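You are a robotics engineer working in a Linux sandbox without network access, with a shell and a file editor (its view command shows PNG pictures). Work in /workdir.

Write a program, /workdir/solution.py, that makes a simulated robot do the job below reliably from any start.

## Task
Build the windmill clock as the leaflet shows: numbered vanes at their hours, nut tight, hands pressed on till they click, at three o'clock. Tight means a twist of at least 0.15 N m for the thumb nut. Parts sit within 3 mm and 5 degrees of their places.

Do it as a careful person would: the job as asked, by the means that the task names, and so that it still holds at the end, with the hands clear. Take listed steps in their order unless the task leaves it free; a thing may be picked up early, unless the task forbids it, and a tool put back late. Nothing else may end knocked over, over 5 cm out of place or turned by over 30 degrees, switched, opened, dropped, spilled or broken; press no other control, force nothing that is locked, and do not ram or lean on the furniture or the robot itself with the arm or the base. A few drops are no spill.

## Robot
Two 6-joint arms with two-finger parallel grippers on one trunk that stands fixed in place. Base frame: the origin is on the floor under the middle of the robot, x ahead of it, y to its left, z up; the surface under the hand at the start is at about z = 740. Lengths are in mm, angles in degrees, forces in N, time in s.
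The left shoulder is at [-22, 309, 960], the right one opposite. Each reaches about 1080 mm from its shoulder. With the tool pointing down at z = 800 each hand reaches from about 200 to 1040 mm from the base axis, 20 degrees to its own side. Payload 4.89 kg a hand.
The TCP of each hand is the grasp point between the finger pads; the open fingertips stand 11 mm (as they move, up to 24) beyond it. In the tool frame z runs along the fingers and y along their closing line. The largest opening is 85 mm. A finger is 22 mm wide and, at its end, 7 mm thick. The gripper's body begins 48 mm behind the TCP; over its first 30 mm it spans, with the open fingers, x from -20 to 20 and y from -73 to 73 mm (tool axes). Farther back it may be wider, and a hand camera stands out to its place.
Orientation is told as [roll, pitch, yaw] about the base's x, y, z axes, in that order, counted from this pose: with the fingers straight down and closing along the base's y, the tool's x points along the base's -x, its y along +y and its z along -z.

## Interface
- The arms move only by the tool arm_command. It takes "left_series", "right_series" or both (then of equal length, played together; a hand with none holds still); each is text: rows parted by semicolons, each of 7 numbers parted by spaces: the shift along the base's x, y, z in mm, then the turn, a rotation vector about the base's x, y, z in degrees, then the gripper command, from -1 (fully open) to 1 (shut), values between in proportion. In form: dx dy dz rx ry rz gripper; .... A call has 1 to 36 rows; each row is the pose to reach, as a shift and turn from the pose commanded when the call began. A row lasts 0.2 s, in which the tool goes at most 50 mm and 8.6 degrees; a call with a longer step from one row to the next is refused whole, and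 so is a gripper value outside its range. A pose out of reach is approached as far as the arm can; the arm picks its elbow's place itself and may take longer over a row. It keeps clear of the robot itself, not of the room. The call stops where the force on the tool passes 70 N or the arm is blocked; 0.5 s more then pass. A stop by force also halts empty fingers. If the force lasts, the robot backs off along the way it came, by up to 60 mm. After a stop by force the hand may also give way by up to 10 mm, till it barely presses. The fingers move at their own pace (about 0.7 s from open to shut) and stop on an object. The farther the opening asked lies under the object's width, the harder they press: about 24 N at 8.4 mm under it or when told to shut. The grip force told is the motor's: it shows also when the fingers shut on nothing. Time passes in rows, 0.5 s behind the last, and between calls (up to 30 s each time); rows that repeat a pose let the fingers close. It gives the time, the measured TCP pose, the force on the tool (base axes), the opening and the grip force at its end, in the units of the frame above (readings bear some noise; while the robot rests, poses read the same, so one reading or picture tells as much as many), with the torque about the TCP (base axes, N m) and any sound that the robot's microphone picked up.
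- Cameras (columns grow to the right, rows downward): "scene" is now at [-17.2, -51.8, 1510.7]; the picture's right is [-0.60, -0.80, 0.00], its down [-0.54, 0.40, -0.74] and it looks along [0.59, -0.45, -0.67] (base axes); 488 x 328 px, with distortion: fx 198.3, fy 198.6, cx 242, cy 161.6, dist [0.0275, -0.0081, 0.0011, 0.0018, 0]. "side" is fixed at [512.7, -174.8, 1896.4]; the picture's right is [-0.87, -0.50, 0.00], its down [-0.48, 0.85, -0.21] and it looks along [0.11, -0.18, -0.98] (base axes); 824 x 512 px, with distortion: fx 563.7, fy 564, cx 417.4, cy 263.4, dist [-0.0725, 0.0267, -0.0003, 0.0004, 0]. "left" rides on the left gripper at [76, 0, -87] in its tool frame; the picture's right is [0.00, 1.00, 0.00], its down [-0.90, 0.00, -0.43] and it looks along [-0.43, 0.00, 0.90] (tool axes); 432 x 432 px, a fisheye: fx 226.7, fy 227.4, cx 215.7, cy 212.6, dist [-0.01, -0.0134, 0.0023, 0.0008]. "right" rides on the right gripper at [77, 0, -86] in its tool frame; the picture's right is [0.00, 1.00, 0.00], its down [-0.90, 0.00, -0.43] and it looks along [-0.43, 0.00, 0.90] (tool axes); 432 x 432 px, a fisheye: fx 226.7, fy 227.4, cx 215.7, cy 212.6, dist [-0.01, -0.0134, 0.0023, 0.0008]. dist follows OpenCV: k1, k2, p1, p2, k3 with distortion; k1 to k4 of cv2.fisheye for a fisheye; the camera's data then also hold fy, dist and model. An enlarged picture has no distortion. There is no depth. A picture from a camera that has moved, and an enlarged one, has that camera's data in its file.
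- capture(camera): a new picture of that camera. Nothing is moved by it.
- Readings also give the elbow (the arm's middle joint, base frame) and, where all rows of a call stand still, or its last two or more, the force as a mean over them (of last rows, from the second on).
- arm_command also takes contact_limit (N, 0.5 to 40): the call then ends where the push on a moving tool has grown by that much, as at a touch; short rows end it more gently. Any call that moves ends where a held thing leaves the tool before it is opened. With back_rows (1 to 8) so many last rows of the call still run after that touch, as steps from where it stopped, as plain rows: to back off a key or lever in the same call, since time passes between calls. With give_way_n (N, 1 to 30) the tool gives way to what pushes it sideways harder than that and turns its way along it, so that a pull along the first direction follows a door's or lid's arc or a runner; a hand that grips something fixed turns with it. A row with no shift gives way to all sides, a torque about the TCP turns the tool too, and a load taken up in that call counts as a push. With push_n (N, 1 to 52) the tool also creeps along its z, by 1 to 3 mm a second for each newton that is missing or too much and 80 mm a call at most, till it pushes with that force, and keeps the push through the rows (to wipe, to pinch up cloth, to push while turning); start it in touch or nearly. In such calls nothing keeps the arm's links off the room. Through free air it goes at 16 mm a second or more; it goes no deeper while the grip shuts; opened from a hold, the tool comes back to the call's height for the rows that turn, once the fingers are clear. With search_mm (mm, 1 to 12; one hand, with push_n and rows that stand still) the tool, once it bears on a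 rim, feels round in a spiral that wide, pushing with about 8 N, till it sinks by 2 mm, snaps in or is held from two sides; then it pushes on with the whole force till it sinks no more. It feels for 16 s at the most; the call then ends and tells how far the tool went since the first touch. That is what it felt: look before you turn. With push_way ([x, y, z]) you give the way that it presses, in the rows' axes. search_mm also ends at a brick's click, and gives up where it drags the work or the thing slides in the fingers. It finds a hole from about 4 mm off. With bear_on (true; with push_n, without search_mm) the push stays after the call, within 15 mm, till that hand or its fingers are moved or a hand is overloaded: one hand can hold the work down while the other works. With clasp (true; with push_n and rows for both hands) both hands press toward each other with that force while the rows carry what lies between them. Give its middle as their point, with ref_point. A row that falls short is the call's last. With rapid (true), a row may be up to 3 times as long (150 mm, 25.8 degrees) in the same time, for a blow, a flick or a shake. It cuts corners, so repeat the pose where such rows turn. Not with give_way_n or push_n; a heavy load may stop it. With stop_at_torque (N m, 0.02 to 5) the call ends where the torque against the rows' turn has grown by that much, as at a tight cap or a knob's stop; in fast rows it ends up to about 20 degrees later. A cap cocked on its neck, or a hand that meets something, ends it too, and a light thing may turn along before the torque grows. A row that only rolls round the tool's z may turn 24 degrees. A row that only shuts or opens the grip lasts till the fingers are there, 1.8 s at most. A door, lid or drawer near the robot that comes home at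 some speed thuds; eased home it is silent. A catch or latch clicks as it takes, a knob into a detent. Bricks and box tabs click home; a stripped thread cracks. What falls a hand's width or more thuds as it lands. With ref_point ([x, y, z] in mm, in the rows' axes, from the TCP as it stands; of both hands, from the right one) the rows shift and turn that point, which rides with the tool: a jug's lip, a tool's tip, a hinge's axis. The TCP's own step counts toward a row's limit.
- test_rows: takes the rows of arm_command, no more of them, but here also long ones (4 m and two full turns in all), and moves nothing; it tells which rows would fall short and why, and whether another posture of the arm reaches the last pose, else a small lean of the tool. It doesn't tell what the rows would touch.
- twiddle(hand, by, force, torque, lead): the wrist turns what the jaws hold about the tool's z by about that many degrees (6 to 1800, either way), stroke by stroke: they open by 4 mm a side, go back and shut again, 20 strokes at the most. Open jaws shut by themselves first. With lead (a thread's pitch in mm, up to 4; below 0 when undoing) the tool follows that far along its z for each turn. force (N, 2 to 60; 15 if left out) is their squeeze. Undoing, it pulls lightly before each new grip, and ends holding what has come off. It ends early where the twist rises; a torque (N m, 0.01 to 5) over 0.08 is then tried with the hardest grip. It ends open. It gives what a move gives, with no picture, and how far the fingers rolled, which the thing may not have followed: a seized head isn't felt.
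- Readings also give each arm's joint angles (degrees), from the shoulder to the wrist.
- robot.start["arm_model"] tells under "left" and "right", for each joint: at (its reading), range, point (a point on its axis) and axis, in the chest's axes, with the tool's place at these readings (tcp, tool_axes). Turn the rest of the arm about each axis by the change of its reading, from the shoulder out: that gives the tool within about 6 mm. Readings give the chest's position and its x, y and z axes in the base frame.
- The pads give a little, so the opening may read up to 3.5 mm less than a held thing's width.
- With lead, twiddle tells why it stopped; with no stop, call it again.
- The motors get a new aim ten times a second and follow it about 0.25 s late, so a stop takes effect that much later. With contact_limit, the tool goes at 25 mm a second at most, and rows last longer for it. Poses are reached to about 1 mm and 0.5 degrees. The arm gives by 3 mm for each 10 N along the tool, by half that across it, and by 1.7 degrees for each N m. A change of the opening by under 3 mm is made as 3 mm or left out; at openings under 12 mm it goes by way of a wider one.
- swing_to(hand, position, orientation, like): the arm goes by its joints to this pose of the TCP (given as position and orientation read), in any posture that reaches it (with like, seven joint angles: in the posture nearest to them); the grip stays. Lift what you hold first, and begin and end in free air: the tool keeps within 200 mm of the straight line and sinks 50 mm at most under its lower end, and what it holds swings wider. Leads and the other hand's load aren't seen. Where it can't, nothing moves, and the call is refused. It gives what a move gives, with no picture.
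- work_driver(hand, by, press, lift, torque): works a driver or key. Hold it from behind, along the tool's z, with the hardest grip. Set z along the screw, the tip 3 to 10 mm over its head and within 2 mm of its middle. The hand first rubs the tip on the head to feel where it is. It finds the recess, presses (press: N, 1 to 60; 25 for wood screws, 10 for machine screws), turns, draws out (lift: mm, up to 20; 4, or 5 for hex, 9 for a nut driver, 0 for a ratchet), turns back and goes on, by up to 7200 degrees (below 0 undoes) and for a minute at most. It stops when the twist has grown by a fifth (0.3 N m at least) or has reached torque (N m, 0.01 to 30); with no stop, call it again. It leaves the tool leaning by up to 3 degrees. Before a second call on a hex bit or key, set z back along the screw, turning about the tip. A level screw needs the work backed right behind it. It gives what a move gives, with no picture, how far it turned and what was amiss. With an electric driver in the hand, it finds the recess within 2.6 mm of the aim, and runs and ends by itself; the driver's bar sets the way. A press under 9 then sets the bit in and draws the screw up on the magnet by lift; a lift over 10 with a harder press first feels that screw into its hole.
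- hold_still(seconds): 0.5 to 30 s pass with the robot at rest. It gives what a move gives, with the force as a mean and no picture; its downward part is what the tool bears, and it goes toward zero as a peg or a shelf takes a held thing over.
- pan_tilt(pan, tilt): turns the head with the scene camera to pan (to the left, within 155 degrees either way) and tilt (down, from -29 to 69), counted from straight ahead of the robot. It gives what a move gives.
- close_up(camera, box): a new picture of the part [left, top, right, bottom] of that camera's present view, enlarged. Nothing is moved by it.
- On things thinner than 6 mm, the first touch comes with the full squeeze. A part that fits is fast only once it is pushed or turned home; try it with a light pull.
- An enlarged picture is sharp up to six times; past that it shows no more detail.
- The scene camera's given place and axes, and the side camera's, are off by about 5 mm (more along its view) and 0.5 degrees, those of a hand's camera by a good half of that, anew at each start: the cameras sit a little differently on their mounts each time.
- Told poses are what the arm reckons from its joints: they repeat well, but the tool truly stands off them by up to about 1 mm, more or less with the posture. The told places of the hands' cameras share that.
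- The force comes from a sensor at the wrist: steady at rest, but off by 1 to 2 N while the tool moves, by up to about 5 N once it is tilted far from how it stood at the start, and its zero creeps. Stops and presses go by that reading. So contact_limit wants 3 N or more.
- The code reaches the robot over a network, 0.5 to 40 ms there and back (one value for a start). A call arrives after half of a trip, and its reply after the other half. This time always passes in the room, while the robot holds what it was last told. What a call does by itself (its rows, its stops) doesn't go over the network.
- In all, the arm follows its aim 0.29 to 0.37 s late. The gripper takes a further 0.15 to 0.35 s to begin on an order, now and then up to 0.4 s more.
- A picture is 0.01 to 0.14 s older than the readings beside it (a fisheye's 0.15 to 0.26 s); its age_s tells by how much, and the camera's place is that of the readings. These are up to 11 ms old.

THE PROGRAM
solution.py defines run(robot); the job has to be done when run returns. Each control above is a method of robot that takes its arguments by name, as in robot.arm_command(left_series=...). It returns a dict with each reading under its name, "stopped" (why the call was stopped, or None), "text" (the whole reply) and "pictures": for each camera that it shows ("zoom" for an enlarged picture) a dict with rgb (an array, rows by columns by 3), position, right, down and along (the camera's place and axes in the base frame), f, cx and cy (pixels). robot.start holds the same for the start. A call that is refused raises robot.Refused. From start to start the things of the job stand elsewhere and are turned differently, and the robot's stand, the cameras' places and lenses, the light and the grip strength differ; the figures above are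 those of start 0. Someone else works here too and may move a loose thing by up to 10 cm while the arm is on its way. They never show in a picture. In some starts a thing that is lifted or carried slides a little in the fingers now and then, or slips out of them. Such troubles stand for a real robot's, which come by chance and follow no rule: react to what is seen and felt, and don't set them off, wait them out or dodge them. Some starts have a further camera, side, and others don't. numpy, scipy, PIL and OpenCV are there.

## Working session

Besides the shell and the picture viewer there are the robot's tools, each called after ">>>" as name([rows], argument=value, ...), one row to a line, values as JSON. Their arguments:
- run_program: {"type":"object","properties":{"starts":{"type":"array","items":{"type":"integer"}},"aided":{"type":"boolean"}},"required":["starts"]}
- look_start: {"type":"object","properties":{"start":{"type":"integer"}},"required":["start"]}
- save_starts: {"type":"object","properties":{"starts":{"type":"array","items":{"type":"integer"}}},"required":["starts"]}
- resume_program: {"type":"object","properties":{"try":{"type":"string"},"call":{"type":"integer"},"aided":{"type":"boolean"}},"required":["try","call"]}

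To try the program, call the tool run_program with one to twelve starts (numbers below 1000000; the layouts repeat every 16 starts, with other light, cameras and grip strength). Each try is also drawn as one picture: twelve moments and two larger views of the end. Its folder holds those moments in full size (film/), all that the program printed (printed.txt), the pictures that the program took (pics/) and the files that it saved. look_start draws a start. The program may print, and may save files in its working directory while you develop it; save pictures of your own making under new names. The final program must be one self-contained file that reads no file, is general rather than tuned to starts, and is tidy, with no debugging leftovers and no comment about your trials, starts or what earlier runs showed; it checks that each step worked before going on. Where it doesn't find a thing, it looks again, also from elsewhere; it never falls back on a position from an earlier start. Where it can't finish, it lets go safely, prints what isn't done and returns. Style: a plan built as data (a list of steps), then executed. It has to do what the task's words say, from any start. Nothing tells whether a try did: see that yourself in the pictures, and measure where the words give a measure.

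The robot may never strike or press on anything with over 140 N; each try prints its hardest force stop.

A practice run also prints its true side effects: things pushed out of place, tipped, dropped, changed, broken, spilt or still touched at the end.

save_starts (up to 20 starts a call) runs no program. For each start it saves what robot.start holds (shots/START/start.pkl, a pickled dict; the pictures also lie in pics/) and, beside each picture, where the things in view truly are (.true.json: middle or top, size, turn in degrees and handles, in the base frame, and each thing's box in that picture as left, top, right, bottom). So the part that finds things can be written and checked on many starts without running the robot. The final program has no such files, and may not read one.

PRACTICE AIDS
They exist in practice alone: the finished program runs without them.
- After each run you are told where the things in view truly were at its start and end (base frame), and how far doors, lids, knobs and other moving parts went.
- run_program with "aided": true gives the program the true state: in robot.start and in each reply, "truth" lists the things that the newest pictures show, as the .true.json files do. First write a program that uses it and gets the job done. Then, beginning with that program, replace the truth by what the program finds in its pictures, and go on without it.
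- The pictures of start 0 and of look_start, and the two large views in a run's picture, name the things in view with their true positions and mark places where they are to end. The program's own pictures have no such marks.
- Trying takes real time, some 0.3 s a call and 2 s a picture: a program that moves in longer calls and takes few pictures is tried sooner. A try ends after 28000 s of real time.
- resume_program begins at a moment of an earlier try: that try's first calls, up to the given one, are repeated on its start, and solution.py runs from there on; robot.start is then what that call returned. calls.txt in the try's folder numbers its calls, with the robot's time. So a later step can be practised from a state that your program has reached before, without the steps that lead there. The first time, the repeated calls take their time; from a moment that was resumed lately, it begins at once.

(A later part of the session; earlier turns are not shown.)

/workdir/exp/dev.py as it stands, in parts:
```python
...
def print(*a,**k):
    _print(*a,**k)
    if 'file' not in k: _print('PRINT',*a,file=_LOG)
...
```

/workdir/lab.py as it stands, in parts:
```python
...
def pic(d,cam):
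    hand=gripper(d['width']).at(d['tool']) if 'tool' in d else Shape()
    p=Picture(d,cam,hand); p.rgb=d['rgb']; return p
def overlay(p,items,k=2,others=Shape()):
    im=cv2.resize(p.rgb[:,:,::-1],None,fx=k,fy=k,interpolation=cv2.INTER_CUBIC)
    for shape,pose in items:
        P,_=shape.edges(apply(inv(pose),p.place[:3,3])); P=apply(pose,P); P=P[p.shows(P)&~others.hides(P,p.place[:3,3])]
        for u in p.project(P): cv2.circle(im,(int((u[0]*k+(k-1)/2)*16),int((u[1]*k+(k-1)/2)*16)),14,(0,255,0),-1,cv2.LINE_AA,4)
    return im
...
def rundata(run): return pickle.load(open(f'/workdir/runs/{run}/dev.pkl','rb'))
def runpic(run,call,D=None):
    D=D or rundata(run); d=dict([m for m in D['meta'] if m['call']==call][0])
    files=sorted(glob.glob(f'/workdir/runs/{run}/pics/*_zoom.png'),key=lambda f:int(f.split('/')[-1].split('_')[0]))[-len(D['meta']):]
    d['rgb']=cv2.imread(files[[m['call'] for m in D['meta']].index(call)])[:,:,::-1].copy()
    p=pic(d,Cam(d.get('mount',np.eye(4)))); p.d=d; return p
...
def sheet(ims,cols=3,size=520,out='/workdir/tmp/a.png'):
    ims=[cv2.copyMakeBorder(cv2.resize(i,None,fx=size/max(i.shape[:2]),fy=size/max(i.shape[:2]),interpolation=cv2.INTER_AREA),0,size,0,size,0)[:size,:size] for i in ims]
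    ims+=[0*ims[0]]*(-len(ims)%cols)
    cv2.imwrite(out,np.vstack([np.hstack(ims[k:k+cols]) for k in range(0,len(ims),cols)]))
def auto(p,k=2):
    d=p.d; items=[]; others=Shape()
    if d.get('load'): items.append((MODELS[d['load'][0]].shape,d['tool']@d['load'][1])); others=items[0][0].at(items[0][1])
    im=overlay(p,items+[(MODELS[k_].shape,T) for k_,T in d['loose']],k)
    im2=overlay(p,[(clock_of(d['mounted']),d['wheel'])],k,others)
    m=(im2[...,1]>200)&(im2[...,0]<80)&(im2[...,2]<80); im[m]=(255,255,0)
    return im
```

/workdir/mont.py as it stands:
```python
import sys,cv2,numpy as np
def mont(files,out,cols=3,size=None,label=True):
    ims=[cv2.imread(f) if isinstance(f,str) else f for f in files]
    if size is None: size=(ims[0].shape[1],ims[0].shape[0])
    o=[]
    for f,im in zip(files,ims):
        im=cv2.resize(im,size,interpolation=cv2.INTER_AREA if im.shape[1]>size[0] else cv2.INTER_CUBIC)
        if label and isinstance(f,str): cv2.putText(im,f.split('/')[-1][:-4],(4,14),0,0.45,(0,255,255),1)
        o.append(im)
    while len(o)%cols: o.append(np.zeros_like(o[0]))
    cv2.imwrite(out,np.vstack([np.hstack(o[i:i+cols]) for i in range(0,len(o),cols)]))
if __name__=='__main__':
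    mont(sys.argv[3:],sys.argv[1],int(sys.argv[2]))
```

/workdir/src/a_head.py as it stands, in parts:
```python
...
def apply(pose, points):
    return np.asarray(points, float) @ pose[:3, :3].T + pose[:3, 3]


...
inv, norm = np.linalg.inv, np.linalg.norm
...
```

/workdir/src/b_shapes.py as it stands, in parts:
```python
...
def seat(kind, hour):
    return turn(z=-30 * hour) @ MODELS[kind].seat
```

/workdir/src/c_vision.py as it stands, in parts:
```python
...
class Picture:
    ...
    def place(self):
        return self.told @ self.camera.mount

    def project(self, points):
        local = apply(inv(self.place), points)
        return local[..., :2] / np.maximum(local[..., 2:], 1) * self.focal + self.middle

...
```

View /workdir/runs/028_start2/film.png

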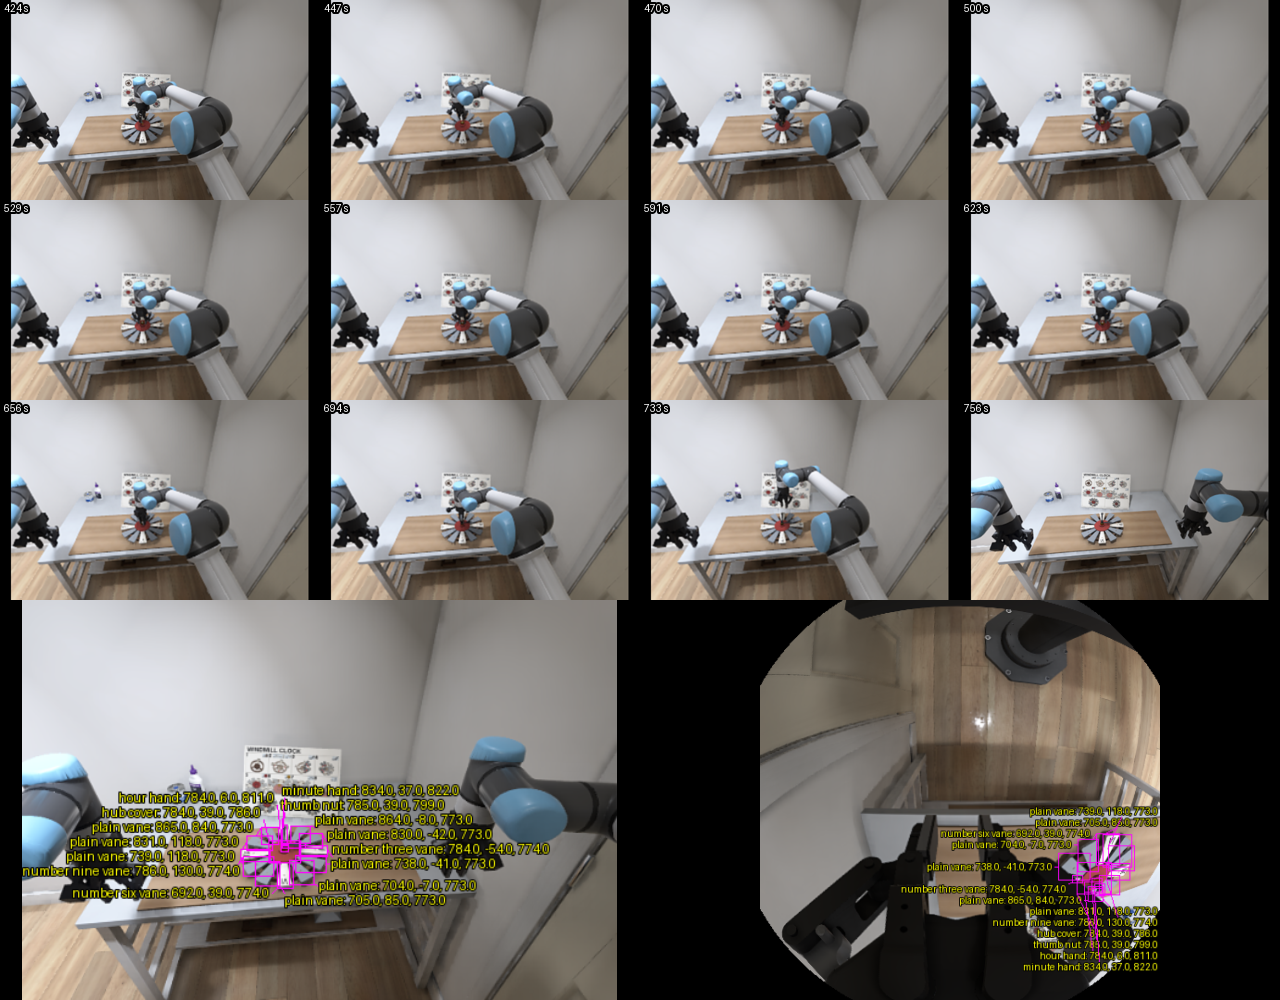

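```bash
cd /workdir && cut -c1-230 runs/028_start2/log.txt | awk 'NR<75 || /STEP 1[789]/{f=1} {print}' | head -330; ls runs/028_start2
```

```text
STEP 15 start nut (nut at 12) call 264
  == choose (('nut', 12), '[699.1 -411.9 749.8 | yaw -5.0 lean 0.0]', 'right', '[-1.7 1.7 26.1 | yaw 135.0 lean 6.0]', 1.7999999999999998, 26, 42, np.True_) cpu 0.1
#265 t428/5 arm_ r approach<take  (694.2 -406.1 820.6) (0.0 -5.9 -50.1) w 42.1 F (-0.5 0.3 1.1) Mz -0.04  
#267 pic right examine<approach
  == examine ('nut', '[699.7 -412.2 749.1 | yaw -2.5 lean 0.0]', np.float64(0.89), '(0.5 -0.2 -0.7 -0.0 -0.0 2.5)') cpu 0.0
#268 t430/8 arm_ r take<bring  (696.1 -408.3 799.2) (0.2 -6.2 -47.7) w 42.1 F (-0.8 0.5 1.0) Mz -0.02  
#269 t432/10 arm_ r take<bring {'contact_limit': 7} (697.9 -410.5 775.2) (0.2 -6.1 -47.7) w 42.1 F (-0.5 0.4 1.0) Mz -0.02  
#270 t433/14 arm_ r set_opening<take  (697.9 -410.4 775.1) (0.2 -6.1 -47.7) w 26.0 F (-0.6 0.6 0.9) Mz -0.01  
#271 t438/22 arm_ r carry<bring  (783.3 36.3 856.9) (0.6 -6.1 -45.4) w 26.0 F (-0.6 0.3 0.2) Mz 0.02  
#273 pic right measure_load<line_up
     fit measure_load 138 0.76 [784.4 34.8 831.0 | yaw -0.3 lean 0.4] (-0.8 0.0 0.0 -0.0 -0.0 -0.1)
     fit track_wheel 4894 0.72 [785.1 34.9 749.1 | yaw -0.2 lean 0.0] (0.1 0.7 0.0 -0.0 -0.0 -0.1)
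#274 t443/33 arm_ r lower<settle {'contact_limit': 9} (783.6 36.8 827.4) (0.5 -6.2 -45.4) w 26.0 F (0.2 0.8 0.9) Mz 0.0  STOP stopped in row 14 (right hand): the force on the tool changed by as much as was asked; the commanded pos
  == lower 7.3 cpu 0.0
#275 t444/36 arm_ r set_opening<let_go  (783.6 36.8 827.4) (0.5 -6.2 -45.4) w 35.2 F (-0.3 0.4 1.0) Mz 0.0  
#276 t446/38 arm_ r let_go<release  (779.9 40.5 872.5) (0.5 -6.2 -45.4) w 35.2 F (0.0 0.5 0.4) Mz -0.02  
#278 pic right look_at_seat<release
     fit track_wheel 4894 0.74 [784.7 35.1 749.1 | yaw -0.1 lean 0.0] (-0.3 0.3 0.0 -0.0 0.0 0.1)
STEP 16 tighten nut (nut at 12) call 278
#279 t452/46 arm_ r tighten_nut<attempt  (782.8 37.5 873.5) (-1.0 1.4 101.0) w 38.0 F (-0.4 0.5 0.5) Mz -0.02  
#280 t455/49 arm_ r tighten_nut<attempt  (784.3 35.0 850.6) (0.1 -0.1 177.8) w 38.0 F (-0.7 0.0 0.8) Mz -0.02  
#281 t456/50 arm_ r wring<tighten_nut  (784.3 35.2 820.5) (0.1 -0.1 177.7) w 38.0 F (-0.8 0.3 1.0) Mz -0.01  
#282 t457/54 arm_ r set_opening<wring  (784.4 35.6 820.8) (0.0 -0.1 177.7) w 26.9 F (-0.7 1.1 1.1) Mz -0.03  
#283 t458/58 arm_ r wring<tighten_nut  (784.4 35.6 820.7) (0.0 0.0 177.7) w 26.9 F (-3.0 -0.1 10.0) Mz -0.03  
#284 t463/78 arm_ r run_down<wring {'stop_at_torque': 0.15} (784.4 35.6 820.2) (0.0 -0.1 31.9) w 26.9 F (-2.2 0.1 10.4) Mz 0.03  
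#285 t467/98 arm_ r run_down<wring {'stop_at_torque': 0.15} (784.6 35.8 819.6) (0.1 -0.1 -114.4) w 26.9 F (-2.4 0.1 9.8) Mz 0.01  
#286 t468/102 arm_ r run_down<wring {'stop_at_torque': 0.15} (784.7 35.8 819.6) (0.1 0.0 -122.0) w 26.9 F (-2.5 -0.1 10.3) Mz 0.0  
#287 t469/106 arm_ r wring<tighten_nut  (784.7 35.8 819.6) (0.1 -0.1 -122.1) w 26.9 F (-0.4 0.6 1.1) Mz 0.01  
#288 t470/110 arm_ r set_opening<wring  (784.7 35.8 819.6) (0.1 -0.1 -122.1) w 38.4 F (-0.6 0.4 1.0) Mz -0.02  
#289 t475/116 arm_ r wring<tighten_nut  (784.6 35.8 819.8) (0.2 -0.2 23.9) w 38.4 F (-0.5 0.3 0.7) Mz -0.02  
#290 t479/121 arm_ r wring<tighten_nut  (784.9 35.9 820.5) (0.3 -0.2 170.2) w 38.4 F (-0.7 0.4 1.0) Mz -0.01  
#291 t480/122 arm_ r wring<tighten_nut  (785.0 35.9 820.5) (0.3 -0.2 177.7) w 38.4 F (-0.7 0.2 0.6) Mz -0.02  
#292 t482/127 arm_ r set_opening<wring  (785.0 35.8 820.7) (0.3 -0.2 177.7) w 26.9 F (-0.5 -0.1 0.8) Mz -0.02  
#293 t483/133 arm_ r wring<tighten_nut  (785.0 35.8 820.7) (0.3 -0.2 177.7) w 26.9 F (-2.8 -1.3 9.7) Mz -0.03  
#294 t487/159 arm_ r run_down<wring {'stop_at_torque': 0.15} (784.3 35.6 820.3) (0.2 -0.3 31.9) w 26.9 F (-2.2 -0.8 10.3) Mz 0.0  
#295 t492/185 arm_ r run_down<wring {'stop_at_torque': 0.15} (784.7 35.8 819.7) (0.2 0.0 -114.3) w 26.9 F (-0.3 2.0 9.6) Mz 0.01  
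#296 t493/190 arm_ r run_down<wring {'stop_at_torque': 0.15} (784.7 35.7 819.7) (0.2 0.2 -122.0) w 26.9 F (-0.8 1.9 9.7) Mz 0.02  
#297 t494/196 arm_ r wring<tighten_nut  (784.6 35.6 819.7) (0.1 0.2 -122.1) w 26.9 F (0.8 2.6 0.8) Mz 0.0  
#298 t495/199 arm_ r set_opening<wring  (784.6 35.6 819.7) (0.1 0.2 -122.1) w 38.4 F (-0.2 0.9 0.8) Mz -0.01  
#299 t500/204 arm_ r wring<tighten_nut  (784.6 35.4 819.8) (0.1 -0.1 24.2) w 38.4 F (-0.6 0.1 0.6) Mz -0.01  
#300 t504/210 arm_ r wring<tighten_nut  (784.9 35.5 820.3) (0.2 -0.1 170.4) w 38.4 F (-0.7 0.2 0.2) Mz -0.01  
#301 t505/211 arm_ r wring<tighten_nut  (785.0 35.5 820.5) (0.2 -0.1 177.9) w 38.4 F (-0.6 0.2 0.5) Mz -0.03  
#302 t506/216 arm_ r set_opening<wring  (785.0 35.5 820.6) (0.2 -0.1 177.9) w 26.9 F (-0.8 0.2 0.6) Mz -0.01  
#303 t508/222 arm_ r wring<tighten_nut  (785.0 35.5 820.6) (0.2 0.0 177.9) w 26.9 F (-2.9 -1.0 9.6) Mz -0.01  
#304 t512/248 arm_ r run_down<wring {'stop_at_torque': 0.15} (784.2 35.4 819.6) (-0.1 -0.2 32.0) w 26.9 F (-1.8 -0.4 8.2) Mz 0.02  
#305 t516/274 arm_ r run_down<wring {'stop_at_torque': 0.15} (784.8 35.9 819.2) (0.2 -0.2 -114.1) w 26.9 F (-1.6 -0.3 7.8) Mz 0.01  
#306 t518/279 arm_ r run_down<wring {'stop_at_torque': 0.15} (784.8 35.9 819.2) (0.2 -0.2 -121.9) w 26.9 F (-1.6 -0.5 7.4) Mz -0.01  
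#307 t519/284 arm_ r wring<tighten_nut  (784.8 35.9 819.2) (0.2 -0.2 -121.9) w 26.9 F (-0.3 0.2 0.8) Mz 0.0  
#308 t520/288 arm_ r set_opening<wring  (784.8 35.9 819.3) (0.2 -0.2 -121.9) w 38.4 F (-0.3 0.2 0.4) Mz 0.0  
#309 t524/292 arm_ r wring<tighten_nut  (784.5 35.3 819.8) (0.1 -0.1 24.2) w 38.4 F (-0.4 -0.1 0.7) Mz -0.03  
#310 t529/297 arm_ r wring<tighten_nut  (784.8 35.5 820.3) (0.2 -0.1 170.3) w 38.4 F (-0.3 0.2 0.5) Mz -0.03  
#311 t530/299 arm_ r wring<tighten_nut  (784.8 35.5 820.3) (0.2 -0.1 177.9) w 38.4 F (-0.2 0.1 0.7) Mz 0.0  
#312 t531/303 arm_ r set_opening<wring  (785.0 35.6 820.6) (0.2 -0.1 177.9) w 26.9 F (-0.3 0.1 0.6) Mz 0.0  
#313 t533/308 arm_ r wring<tighten_nut  (785.0 35.6 820.6) (0.2 -0.1 177.9) w 26.9 F (-2.4 -1.1 9.5) Mz -0.01  
#314 t537/328 arm_ r run_down<wring {'stop_at_torque': 0.15} (784.7 35.4 820.1) (0.2 -0.2 31.8) w 26.9 F (-2.2 -0.6 9.9) Mz -0.01  
#315 t541/348 arm_ r run_down<wring {'stop_at_torque': 0.15} (784.6 35.8 819.5) (0.1 -0.2 -114.2) w 26.9 F (-1.5 -0.9 9.7) Mz 0.0  
#316 t542/353 arm_ r run_down<wring {'stop_at_torque': 0.15} (784.7 35.8 819.5) (0.1 -0.1 -122.0) w 26.9 F (-2.1 -0.9 9.6) Mz -0.02  
#317 t544/357 arm_ r wring<tighten_nut  (784.7 35.8 819.5) (0.1 -0.2 -122.0) w 26.9 F (0.0 0.2 0.8) Mz -0.02  
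#318 t545/360 arm_ r set_opening<wring  (784.7 35.7 819.5) (0.1 -0.2 -122.0) w 37.5 F (-0.3 0.1 0.6) Mz -0.03  
#319 t549/364 arm_ r wring<tighten_nut  (784.6 35.7 819.8) (-0.2 -0.1 24.0) w 37.5 F (-0.2 -0.1 0.6) Mz -0.02  
#320 t554/368 arm_ r wring<tighten_nut  (785.0 35.6 820.4) (0.2 0.0 170.2) w 37.5 F (-0.4 0.3 0.5) Mz -0.02  
#321 t555/370 arm_ r wring<tighten_nut  (785.0 35.6 820.5) (0.2 0.0 177.9) w 37.5 F (-0.1 0.3 0.5) Mz -0.02  
#322 t556/374 arm_ r set_opening<wring  (785.1 35.6 820.6) (0.3 0.0 177.9) w 26.9 F (-0.1 0.2 0.6) Mz -0.01  
#323 t558/379 arm_ r wring<tighten_nut  (785.0 35.6 820.6) (0.3 0.1 177.9) w 26.9 F (-2.3 -1.1 9.4) Mz -0.01  
#324 t562/400 arm_ r run_down<wring {'stop_at_torque': 0.15} (784.5 35.3 820.0) (0.1 0.0 31.9) w 26.9 F (-1.8 -1.0 9.9) Mz 0.0  
#325 t566/424 arm_ r run_down<wring {'stop_at_torque': 0.15} (784.8 36.0 819.4) (0.0 0.2 -114.1) w 26.9 F (-0.2 1.5 9.6) Mz -0.02  
#326 t567/429 arm_ r run_down<wring {'stop_at_torque': 0.15} (784.8 36.0 819.4) (0.1 0.2 -122.0) w 26.9 F (-0.7 1.4 9.3) Mz -0.01  
#327 t568/434 arm_ r wring<tighten_nut  (784.8 36.0 819.4) (0.1 0.2 -122.0) w 26.9 F (1.1 2.6 0.4) Mz -0.02  
#328 t570/438 arm_ r set_opening<wring  (784.6 35.8 819.2) (0.1 -0.1 -122.0) w 37.5 F (0.1 0.4 0.5) Mz -0.02  
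#329 t574/443 arm_ r wring<tighten_nut  (784.5 35.6 819.3) (0.1 -0.2 24.0) w 37.5 F (-0.1 0.0 0.3) Mz -0.03  
#330 t578/448 arm_ r wring<tighten_nut  (784.8 35.5 820.7) (0.1 -0.2 170.1) w 37.5 F (-0.2 0.1 0.2) Mz -0.01  
#331 t580/449 arm_ r wring<tighten_nut  (784.8 35.5 820.7) (0.1 -0.2 177.8) w 37.5 F (-0.4 0.2 0.2) Mz -0.04  
#332 t581/454 arm_ r set_opening<wring  (784.8 35.6 820.8) (0.1 -0.2 177.7) w 26.9 F (-0.3 0.3 0.5) Mz -0.04  
#333 t582/460 arm_ r wring<tighten_nut  (784.8 35.6 820.8) (0.2 -0.2 177.7) w 26.9 F (-2.7 -0.6 9.5) Mz -0.05  
#334 t587/486 arm_ r run_down<wring {'stop_at_torque': 0.15} (784.8 35.5 820.3) (0.2 -0.2 31.6) w 26.9 F (-1.0 -0.7 9.7) Mz 0.0  
#335 t591/512 arm_ r run_down<wring {'stop_at_torque': 0.15} (784.8 35.6 819.9) (0.1 -0.2 -114.3) w 26.9 F (-1.8 -1.0 9.6) Mz 0.0  
#336 t592/517 arm_ r run_down<wring {'stop_at_torque': 0.15} (784.8 35.6 819.9) (0.1 -0.2 -121.8) w 26.9 F (-2.1 -0.8 9.4) Mz -0.01  
#337 t593/522 arm_ r wring<tighten_nut  (784.8 35.6 819.9) (0.1 -0.2 -121.8) w 26.9 F (0.0 0.0 0.9) Mz 0.0  
#338 t594/526 arm_ r set_opening<wring  (784.8 35.6 819.9) (0.1 -0.2 -122.3) w 37.5 F (-0.2 0.1 0.7) Mz -0.04  
#339 t599/531 arm_ r wring<tighten_nut  (784.6 35.6 820.1) (0.1 0.0 24.0) w 37.5 F (0.0 0.1 0.8) Mz -0.02  
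#340 t603/536 arm_ r wring<tighten_nut  (784.9 35.7 820.4) (0.2 0.0 170.4) w 37.5 F (-0.4 0.2 0.4) Mz -0.04  
#341 t604/538 arm_ r wring<tighten_nut  (785.1 35.7 820.3) (0.2 0.0 177.8) w 37.5 F (-0.2 0.0 0.4) Mz -0.03  
#342 t606/543 arm_ r set_opening<wring  (785.1 35.6 820.4) (0.2 0.0 177.8) w 26.9 F (-0.3 -0.1 0.5) Mz -0.03  
#343 t607/549 arm_ r wring<tighten_nut  (785.1 35.7 820.4) (0.3 0.0 177.8) w 26.9 F (-2.2 -1.7 9.5) Mz -0.06  
#344 t611/575 arm_ r run_down<wring {'stop_at_torque': 0.15} (785.0 35.5 819.9) (0.1 -0.2 31.9) w 26.9 F (-1.7 -1.0 9.8) Mz 0.0  
#345 t616/600 arm_ r run_down<wring {'stop_at_torque': 0.15} (785.0 35.8 819.5) (0.1 0.0 -114.3) w 26.9 F (-1.9 -1.1 9.6) Mz -0.01  
#346 t617/606 arm_ r run_down<wring {'stop_at_torque': 0.15} (785.0 35.8 819.4) (0.2 0.0 -121.8) w 26.9 F (-1.5 -1.5 9.3) Mz -0.04  
#347 t618/611 arm_ r wring<tighten_nut  (785.0 35.8 819.5) (0.3 0.0 -121.8) w 26.9 F (-0.3 0.0 0.6) Mz -0.05  
#348 t619/614 arm_ r set_opening<wring  (785.0 35.8 819.4) (0.3 0.0 -122.3) w 37.5 F (-0.2 -0.2 0.6) Mz -0.05  
#349 t623/619 arm_ r wring<tighten_nut  (784.8 35.8 819.6) (0.1 0.0 24.0) w 37.5 F (-0.2 0.0 0.3) Mz -0.02  
#350 t628/624 arm_ r wring<tighten_nut  (784.3 35.6 820.2) (0.2 -0.1 170.1) w 37.5 F (-0.2 0.3 0.2) Mz 0.0  
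#351 t629/626 arm_ r wring<tighten_nut  (784.3 35.6 819.9) (0.3 -0.1 177.7) w 37.5 F (-0.4 -0.1 0.6) Mz -0.02  
#352 t630/631 arm_ r set_opening<wring  (784.4 35.6 820.0) (0.2 -0.1 177.7) w 26.9 F (-0.2 0.2 0.7) Mz -0.01  
#353 t631/637 arm_ r wring<tighten_nut  (784.3 35.7 820.0) (0.3 -0.1 177.7) w 26.9 F (-1.7 -0.2 8.0) Mz -0.04  
#354 t634/652 arm_ r run_down<wring {'stop_at_torque': 0.15} (784.8 35.8 819.7) (0.2 -0.1 109.1) w 26.9 F (-0.7 -0.9 1.0) Mz -0.16  STOP stopped in row 11 (right hand): the torque grew by the amount asked; the commanded pose is no
#355 t635/656 arm_ r wring<tighten_nut  (784.9 35.9 821.7) (0.3 0.0 109.4) w 26.9 F (-0.5 0.1 -5.4) Mz -0.02  
#356 t637/661 arm_ r set_opening<wring  (785.0 35.9 822.2) (0.3 0.0 109.4) w 38.4 F (-0.4 -0.0 -1.7) Mz -0.01  
#357 t639/664 arm_ r wring<tighten_nut  (784.9 35.6 820.4) (-0.1 0.0 178.6) w 38.4 F (-0.2 -0.2 0.5) Mz -0.02  
#358 t641/667 arm_ r set_opening<wring  (784.9 35.5 820.6) (-0.1 0.0 178.6) w 26.9 F (-0.4 -0.3 0.7) Mz -0.01  
#359 t642/672 arm_ r wring<tighten_nut  (784.9 35.5 820.6) (-0.1 0.0 178.6) w 26.9 F (-2.3 -1.3 9.6) Mz 0.0  
#360 t643/676 arm_ r nip_up<wring  (784.9 35.5 820.6) (-0.1 0.0 175.5) w 26.9 F (-2.0 -1.3 9.5) Mz 0.12  
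#361 t644/681 arm_ r nip_up<wring  (784.9 35.6 820.6) (0.0 0.1 172.5) w 26.9 F (-2.6 -1.1 9.2) Mz 0.12  
#362 t645/686 arm_ r nip_up<wring  (784.9 35.6 820.6) (0.0 0.2 169.8) w 26.9 F (-2.8 -1.8 10.4) Mz 0.14  
#363 t646/691 arm_ r nip_up<wring  (784.9 35.6 820.5) (0.0 0.2 166.9) w 26.9 F (-2.2 -0.9 9.0) Mz 0.2  
#364 t647/696 arm_ r nip_up<wring  (784.8 35.6 820.5) (0.0 0.4 164.1) w 26.9 F (-2.3 -1.6 9.7) Mz 0.22  
#365 t648/700 arm_ r nip_up<wring  (785.2 35.6 820.4) (0.1 0.1 160.9) w 26.9 F (-2.6 -2.1 9.4) Mz 0.14  
#366 t649/705 arm_ r nip_up<wring  (785.5 35.6 820.3) (0.1 0.3 157.7) w 26.9 F (-1.8 -1.6 9.0) Mz 0.17  
#367 t650/709 arm_ r nip_up<wring  (785.4 35.6 820.0) (0.0 0.1 154.6) w 26.9 F (-2.3 -1.0 7.4) Mz 0.05  
#368 t651/713 arm_ r nip_up<wring  (785.3 35.5 819.9) (-0.1 0.3 151.5) w 26.5 F (0.6 -1.0 7.1) Mz 0.09  
#369 t652/719 arm_ r nip_up<wring  (785.5 35.3 819.7) (0.0 0.2 148.5) w 26.5 F (1.1 -1.0 7.2) Mz 0.05  
#370 t653/724 arm_ r nip_up<wring  (785.1 35.5 819.5) (-0.3 0.4 145.7) w 26.0 F (-0.1 -0.7 6.8) Mz 0.23  
#371 t654/728 arm_ r nip_up<wring  (785.4 35.4 819.5) (0.0 0.0 143.1) w 26.0 F (-1.2 -1.3 6.9) Mz 0.25  
#372 t656/733 arm_ r nip_up<wring  (785.4 35.3 819.4) (-0.1 0.1 140.0) w 26.0 F (-1.4 -1.1 7.2) Mz 0.29  
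#373 t656/737 arm_ r nip_up<wring  (785.3 35.4 819.4) (-0.1 0.1 137.3) w 26.5 F (-2.2 -1.5 6.5) Mz 0.37  
  == nip_up 0.29 cpu 0.1
#374 t658/748 arm_ r wring<tighten_nut  (785.1 35.2 819.4) (0.0 0.0 136.6) w 26.5 F (-0.5 -0.5 0.1) Mz -0.05  
#375 t660/752 arm_ r set_opening<wring  (784.9 35.3 820.5) (0.0 0.0 136.6) w 38.0 F (-0.3 -0.1 -0.8) Mz -0.02  
#376 t662/754 arm_ r tighten_nut<attempt  (784.6 35.3 855.7) (-0.1 0.1 136.6) w 38.4 F (0.0 -0.5 0.2) Mz -0.03  
#377 t662/755 hold r look_at_seat<tighten_nut {'seconds': 0.5} (784.6 35.2 855.5) (0.0 0.0 136.6) w 38.0 F (-0.2 -0.1 0.3) Mz -0.03  
#378 pic right look_at_seat<tighten_nut
     fit track_wheel 4894 0.78 [784.7 34.4 749.1 | yaw -0.5 lean 0.0] (-0.0 -0.7 0.0 -0.0 -0.0 -0.4)
PRINT The nut is tight: it bore 0.29 N m.
STEP 17 press hand (hour hand at 3) call 378
  == choose (('hour hand', 3), '[805.1 -316.1 749.8 | yaw 0.1 lean 0.0]', 'right', '[-0.0 0.0 25.5 | yaw 180.0 lean 0.0]', 0.0, 18, 34, np.True_) cpu 0.0
#379 t668/762 arm_ r approach<take  (805.2 -316.2 819.9) (0.1 0.0 0.2) w 34.0 F (-0.1 -0.2 0.6) Mz -0.01  
#381 pic right examine<approach
  == examine ('hour hand', '[805.9 -315.5 749.1 | yaw -0.1 lean 0.0]', np.float64(0.83), '(0.7 0.6 -0.7 -0.0 -0.0 -0.2)') cpu 0.0
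#382 t670/765 arm_ r take<bring  (805.4 -314.9 798.2) (0.1 0.0 0.2) w 34.0 F (-0.2 -0.2 0.3) Mz -0.02  
#383 t672/767 arm_ r take<bring {'contact_limit': 7} (805.9 -315.4 774.6) (0.1 -0.1 0.2) w 34.0 F (0.0 -0.2 0.9) Mz -0.01  
#384 t673/770 arm_ r set_opening<take  (805.9 -315.4 774.5) (0.1 -0.1 0.2) w 17.2 F (-0.1 -0.2 0.7) Mz -0.01  
#385 t678/777 arm_ r carry<bring  (785.3 34.9 856.6) (0.0 0.1 -89.9) w 17.2 F (-0.5 -0.6 0.2) Mz -0.02  
#387 pic right measure_load<line_up
     fit measure_load 152 0.64 [785.3 34.0 831.3 | yaw -89.7 lean 0.2] (0.1 -0.8 -0.0 -0.0 -0.0 0.5)
     fit track_wheel 5032 0.70 [784.8 34.7 749.1 | yaw -0.6 lean 0.0] (0.1 0.2 0.0 0.0 0.0 -0.0)
#388 t680/783 arm_ r line_up<bring  (782.7 36.1 858.1) (4.5 0.7 -90.5) w 17.2 F (0.2 -0.2 0.5) Mz -0.02  
#390 pic right measure_load<line_up
     fit measure_load 152 0.67 [784.9 34.1 831.3 | yaw -90.2 lean 0.1] (0.6 -0.8 0.0 -0.0 -0.0 -0.1)
     fit track_wheel 5032 0.71 [784.9 34.4 749.1 | yaw -0.6 lean 0.0] (0.1 -0.3 0.0 0.0 0.0 0.0)
#391 t684/793 arm_ r lower<settle {'contact_limit': 9} (783.0 36.2 839.7) (4.4 0.7 -90.5) w 17.2 F (0.0 -0.4 0.0) Mz -0.03  STOP stopped in row 10 (right hand): the force on the tool changed by as much as was asked; the commanded 
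  == lower 6.6 cpu 0.0
#392 t685/795 arm_ r settle<press_hand  (782.7 36.3 857.8) (4.4 0.7 -90.5) w 17.2 F (-0.1 -0.2 0.4) Mz -0.04  
#394 pic right measure_load<line_up
     fit measure_load 152 0.69 [785.0 34.2 831.2 | yaw -90.2 lean 0.1] (-0.2 -0.1 0.0 -0.0 -0.0 -0.0)
     fit track_wheel 5032 0.71 [784.8 35.2 749.1 | yaw -0.5 lean 0.0] (-0.1 0.8 0.0 0.0 0.0 0.0)
#395 t689/806 arm_ r lower<settle {'contact_limit': 9} (782.8 37.0 840.1) (4.4 0.7 -90.5) w 17.2 F (-0.2 -0.2 -0.2) Mz -0.02  STOP stopped in row 10 (right hand): the force on the tool changed by as much as was asked; the commande
  == lower 7.0 cpu 0.0
#396 t690/808 arm_ r settle<press_hand  (782.7 37.5 858.0) (4.4 0.7 -90.5) w 17.2 F (-0.1 0.2 0.1) Mz -0.04  
#398 pic right measure_load<line_up
     fit measure_load 152 0.68 [784.9 35.7 831.4 | yaw -90.3 lean 0.1] (-0.1 0.3 0.0 -0.0 -0.0 -0.0)
     fit track_wheel 5032 0.71 [784.7 36.0 749.1 | yaw -0.5 lean 0.0] (-0.2 0.9 0.0 0.0 0.0 0.0)
#399 t694/819 arm_ r lower<settle {'contact_limit': 9} (782.8 38.1 833.8) (4.1 0.7 -90.5) w 17.2 F (0.1 -0.5 5.1) Mz -0.03  
  == lower 0.7 cpu 0.0
#400 t695/823 arm_ r push_home<press_hand  (782.8 38.0 832.8) (4.2 0.7 -90.5) w 17.2 F (-0.4 -0.9 7.6) Mz 0.0  
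#401 t696/826 arm_ r push_home<press_hand  (782.8 38.0 832.7) (4.2 0.7 -90.5) w 17.2 F (-1.5 -1.4 10.7) Mz -0.01  
#402 t697/831 arm_ r push_home<press_hand  (782.7 37.7 831.7) (4.2 0.7 -90.5) w 17.2 F (-2.2 -2.5 12.7) Mz -0.02 snap 
#403 t698/835 arm_ r push_home<press_hand  (782.8 37.8 831.7) (4.0 0.6 -90.6) w 17.2 F (0.3 -2.3 2.4) Mz -0.03  
#404 t699/837 arm_ r set_opening<let_go  (782.5 38.8 831.3) (4.6 0.9 -90.5) w 26.5 F (0.1 -0.5 1.1) Mz -0.05  
#405 t700/839 arm_ r let_go<press_hand  (779.3 37.7 876.3) (4.6 0.9 -90.5) w 26.5 F (-0.1 -0.1 0.3) Mz -0.02  
STEP 18 press hand (minute hand at 12) call 405
  == choose (('minute hand', 12), '[844.2 -425.2 740.8 | yaw -4.7 lean 0.0]', 'right', '[-0.0 -2.0 28.7 | yaw 90.0 lean 12.0]', 25.1, 18, 34, np.True_) cpu 0.0
#406 t704/842 arm_ r approach<take  (844.9 -417.8 813.9) (-0.1 -11.9 -94.2) w 34.5 F (-0.6 -0.4 0.5) Mz 0.0  
#408 pic right examine<approach
  == examine ('minute hand', '[844.4 -426.0 739.9 | yaw -3.7 lean 4.0]', np.float64(0.68), '(0.2 -0.8 -0.9 -3.9 -1.1 1.0)') cpu 1.1
  == choose (('minute hand', 12), '[844.4 -426.0 739.9 | yaw -3.7 lean 4.0]', 'right', '[-0.0 -1.5 28.0 | yaw 90.0 lean 6.0]', 17.3, 18, 34, np.True_) cpu 0.0
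#409 t708/848 arm_ r approach<take  (843.2 -417.7 812.4) (1.4 -9.8 -93.7) w 34.0 F (-0.3 0.1 1.0) Mz -0.01  
#411 pic right examine<approach
  == examine ('minute hand', '[844.4 -426.2 739.8 | yaw -3.6 lean 4.2]', np.float64(0.69), '(0.0 -0.1 -0.1 -0.1 -0.1 0.0)') cpu 0.9
#412 t711/853 arm_ r take<bring  (843.1 -421.2 791.6) (1.4 -9.8 -93.7) w 34.0 F (-0.4 -0.2 0.9) Mz 0.01  
#413 t713/854 arm_ r take<bring {'contact_limit': 7} (843.5 -425.4 767.7) (1.4 -9.8 -93.7) w 34.0 F (-0.6 0.0 0.8) Mz 0.01  
#414 t714/856 arm_ r set_opening<take  (843.5 -425.3 767.8) (1.4 -9.8 -93.7) w 17.2 F (-0.7 -0.1 0.8) Mz 0.01  
#415 t719/866 arm_ r carry<bring  (784.7 35.0 859.0) (-0.2 -5.6 -89.9) w 17.2 F (-0.4 -0.1 0.7) Mz 0.0  
#417 pic right measure_load<line_up
     fit measure_load 175 0.66 [784.7 36.5 831.0 | yaw -0.0 lean 0.3] (-0.1 0.2 0.0 -0.0 -0.0 0.1)
     fit track_wheel 5184 0.72 [784.6 37.0 749.1 | yaw -0.4 lean 0.0] (-0.0 1.0 0.0 -0.0 -0.0 0.1)
#418 t723/875 arm_ r lower<settle {'contact_limit': 9} (784.7 35.2 845.7) (-0.2 -5.8 -89.9) w 17.2 F (-1.7 -3.3 5.6) Mz -0.02  
  == lower 0.6 cpu 0.0
#419 t724/879 arm_ r push_home<press_hand  (784.7 35.1 845.4) (-0.1 -5.6 -89.9) w 17.2 F (-1.9 -1.7 8.7) Mz -0.01  
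#420 t725/883 arm_ r push_home<press_hand  (784.7 35.3 845.2) (-0.1 -5.6 -89.9) w 17.2 F (-2.6 -2.2 12.3) Mz -0.02  
#421 t726/887 arm_ r push_home<press_hand  (784.8 35.3 845.0) (-0.1 -5.6 -89.9) w 17.2 F (-3.0 -2.2 14.0) Mz -0.01  
#422 t727/892 arm_ r push_home<press_hand  (784.5 35.2 844.4) (0.1 -5.8 -89.9) w 17.2 F (-5.3 -5.5 18.6) Mz -0.02 snap 
#423 t728/896 arm_ r push_home<press_hand  (784.5 35.3 844.4) (0.1 -5.9 -89.9) w 17.2 F (-1.4 -3.2 2.4) Mz 0.0  
#424 t729/900 arm_ r set_opening<let_go  (784.8 36.3 844.4) (0.1 -5.9 -89.9) w 26.5 F (-0.9 -1.1 1.2) Mz -0.01  
#425 t730/901 arm_ r let_go<press_hand  (784.5 40.5 889.4) (0.1 -5.9 -89.9) w 26.5 F (-0.4 0.0 0.4) Mz 0.0  
STEP 19 check clock call 425
#426 t733/903 arm_ r view<amiss  (821.0 16.3 939.6) (0.1 -0.1 -30.0) w 26.5 F (-0.5 0.2 0.1) Mz -0.03  
#428 pic right amiss<check_clock
     fit track_wheel 5359 0.79 [783.8 37.4 749.1 | yaw -0.5 lean 0.0] (-0.8 0.4 -0.0 -0.0 -0.0 -0.1)
#429 pic right confirms<amiss
#430 pic right confirms<amiss
#431 pic right confirms<amiss
#432 pic right confirms<amiss
#433 pic right confirms<amiss
#434 pic right confirms<amiss
#435 pic right confirms<amiss
#436 pic right confirms<amiss
#437 pic right confirms<amiss
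#438 pic right confirms<amiss
#439 pic right confirms<amiss
#440 pic right confirms<amiss
#441 pic right confirms<amiss
#442 pic right confirms<amiss
#443 pic right confirms<amiss
#444 t740/921 arm_ r view<amiss  (762.8 73.2 940.3) (0.0 0.0 119.8) w 26.5 F (-0.4 -0.3 0.8) Mz -0.02  
#446 pic right amiss<check_clock
     fit track_wheel 5359 0.75 [785.0 38.1 749.1 | yaw -0.5 lean 0.0] (1.2 0.7 0.0 0.0 0.0 0.0)
#447 pic right confirms<amiss
#448 pic right confirms<amiss
#449 pic right confirms<amiss
#450 pic right confirms<amiss
#451 pic right confirms<amiss
#452 pic right confirms<amiss
#453 pic right confirms<amiss
#454 pic right confirms<amiss
#455 pic right confirms<amiss
#456 t746/937 arm_ r view<amiss  (763.6 29.5 939.4) (0.1 -0.1 -27.5) w 26.5 F (-0.3 0.5 0.3) Mz -0.02  
#457 t749/941 arm_ r view<amiss  (764.4 1.8 939.9) (0.0 0.0 -120.2) w 26.5 F (-0.6 0.4 0.3) Mz -0.01  
#459 pic right amiss<check_clock
     fit track_wheel 5359 0.78 [784.1 38.1 749.1 | yaw -0.5 lean 0.0] (-0.9 0.0 -0.0 -0.0 0.0 0.0)
#460 pic right confirms<amiss
  == amiss [] cpu 1.6
END 20 call 460
#461 t755/949 arm_ r park<withdraw  (440.1 -356.1 1029.5) (0.2 0.2 0.4) w 26.5 F (-0.3 0.1 0.6) Mz -0.02  
#462 t756/951 arm_ l park<withdraw  (439.4 356.8 1029.0) (-0.2 0.0 -0.2) w 49.2 F (0.1 0.6 0.0) Mz -0.01  
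PRINT reached step 20 of 20 calls 462 t 755.9 real 950
calls.txt
dev.pkl
film
film.png
log.txt
pics
printed.txt
solution.py
```

```bash
cd /workdir && cat > tmp/h1.py <<'E'
from lab import *
R='028_start2'; D=rundata(R)
ims=[]
for c in (381,387,390,411,417,428):
    p=runpic(R,c,D); ims.append(auto(p)); print(c,p.rgb.shape,p.d['box'])
sheet(ims,3,620)
E
python3 < tmp/h1.py
```

```text
381 (432, 432, 3) [171, 174, 259, 302]
387 (432, 432, 3) [134, 129, 298, 332]
390 (432, 432, 3) [128, 131, 290, 334]
411 (432, 432, 3) [170, 168, 366, 248]
417 (432, 432, 3) [133, 117, 385, 276]
428 (432, 432, 3) [49, 0, 369, 288]
```

View /workdir/tmp/a.png

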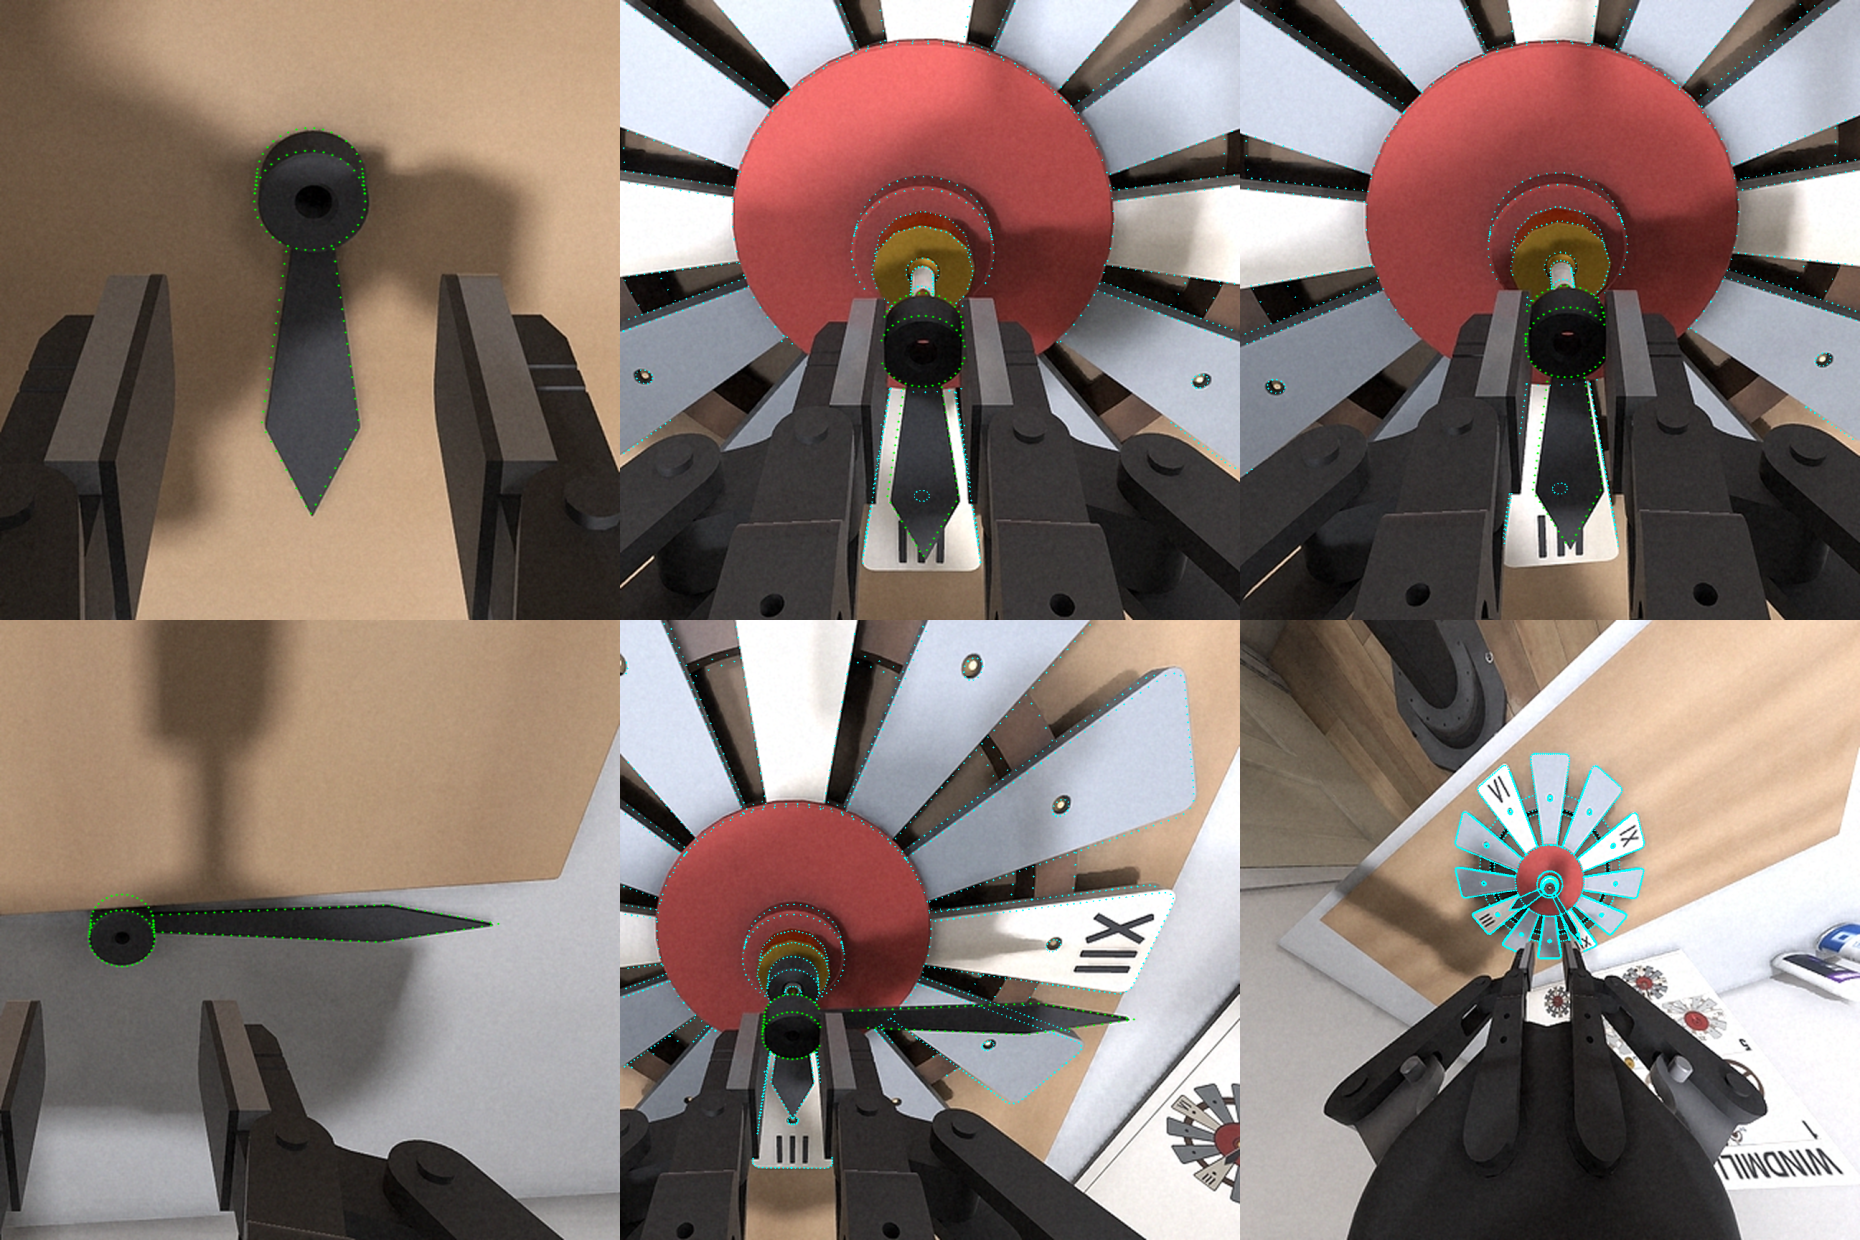

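```bash
cd /workdir && cat > tmp/h2.py <<'E'
from lab import *
R='028_start2'; D=rundata(R)
ims=[]
def crop(p,pt,half,k=6,items=()):
    u=p.project(np.array([pt]))[0]
    g=(np.clip(p.rgb/110.,0,1)**0.7*255).astype(np.uint8); q=pic(dict(p.d,rgb=g),p.camera)
    im=overlay(q,items,k); x,y=(u*k).astype(int); h=half*k
    return np.pad(im,((h,h),(h,h),(0,0)))[y:y+2*h,x:x+2*h]
for c in (381,387,390,411,417,441,442,443,454):
    p=runpic(R,c,D); d=p.d
    if d['load']: k,T=d['load'][0],d['tool']@d['load'][1]
    elif c<420: k,T=[l for l in d['loose'] if l[0]==('hour hand' if c<400 else 'minute hand')][0]
    else: k,T='minute hand',d['wheel']@seat('minute hand',12)
    sc=p.focal/norm(T[:3,3]-p.place[:3,3]); print(c,sc)
    ims.append(crop(p,apply(T,(0,0,4)),int(18*sc),6,[]))
sheet(ims,3,560)
E
python3 < tmp/h2.py
```

```text
381 4.095755707491468
387 3.0795305667489847
390 3.0075698032620686
411 2.4181660415909865
417 2.1816427866467145
441 5.030567076355132
442 3.734841648366478
443 3.1748248836918087
454 5.039367813212047
```

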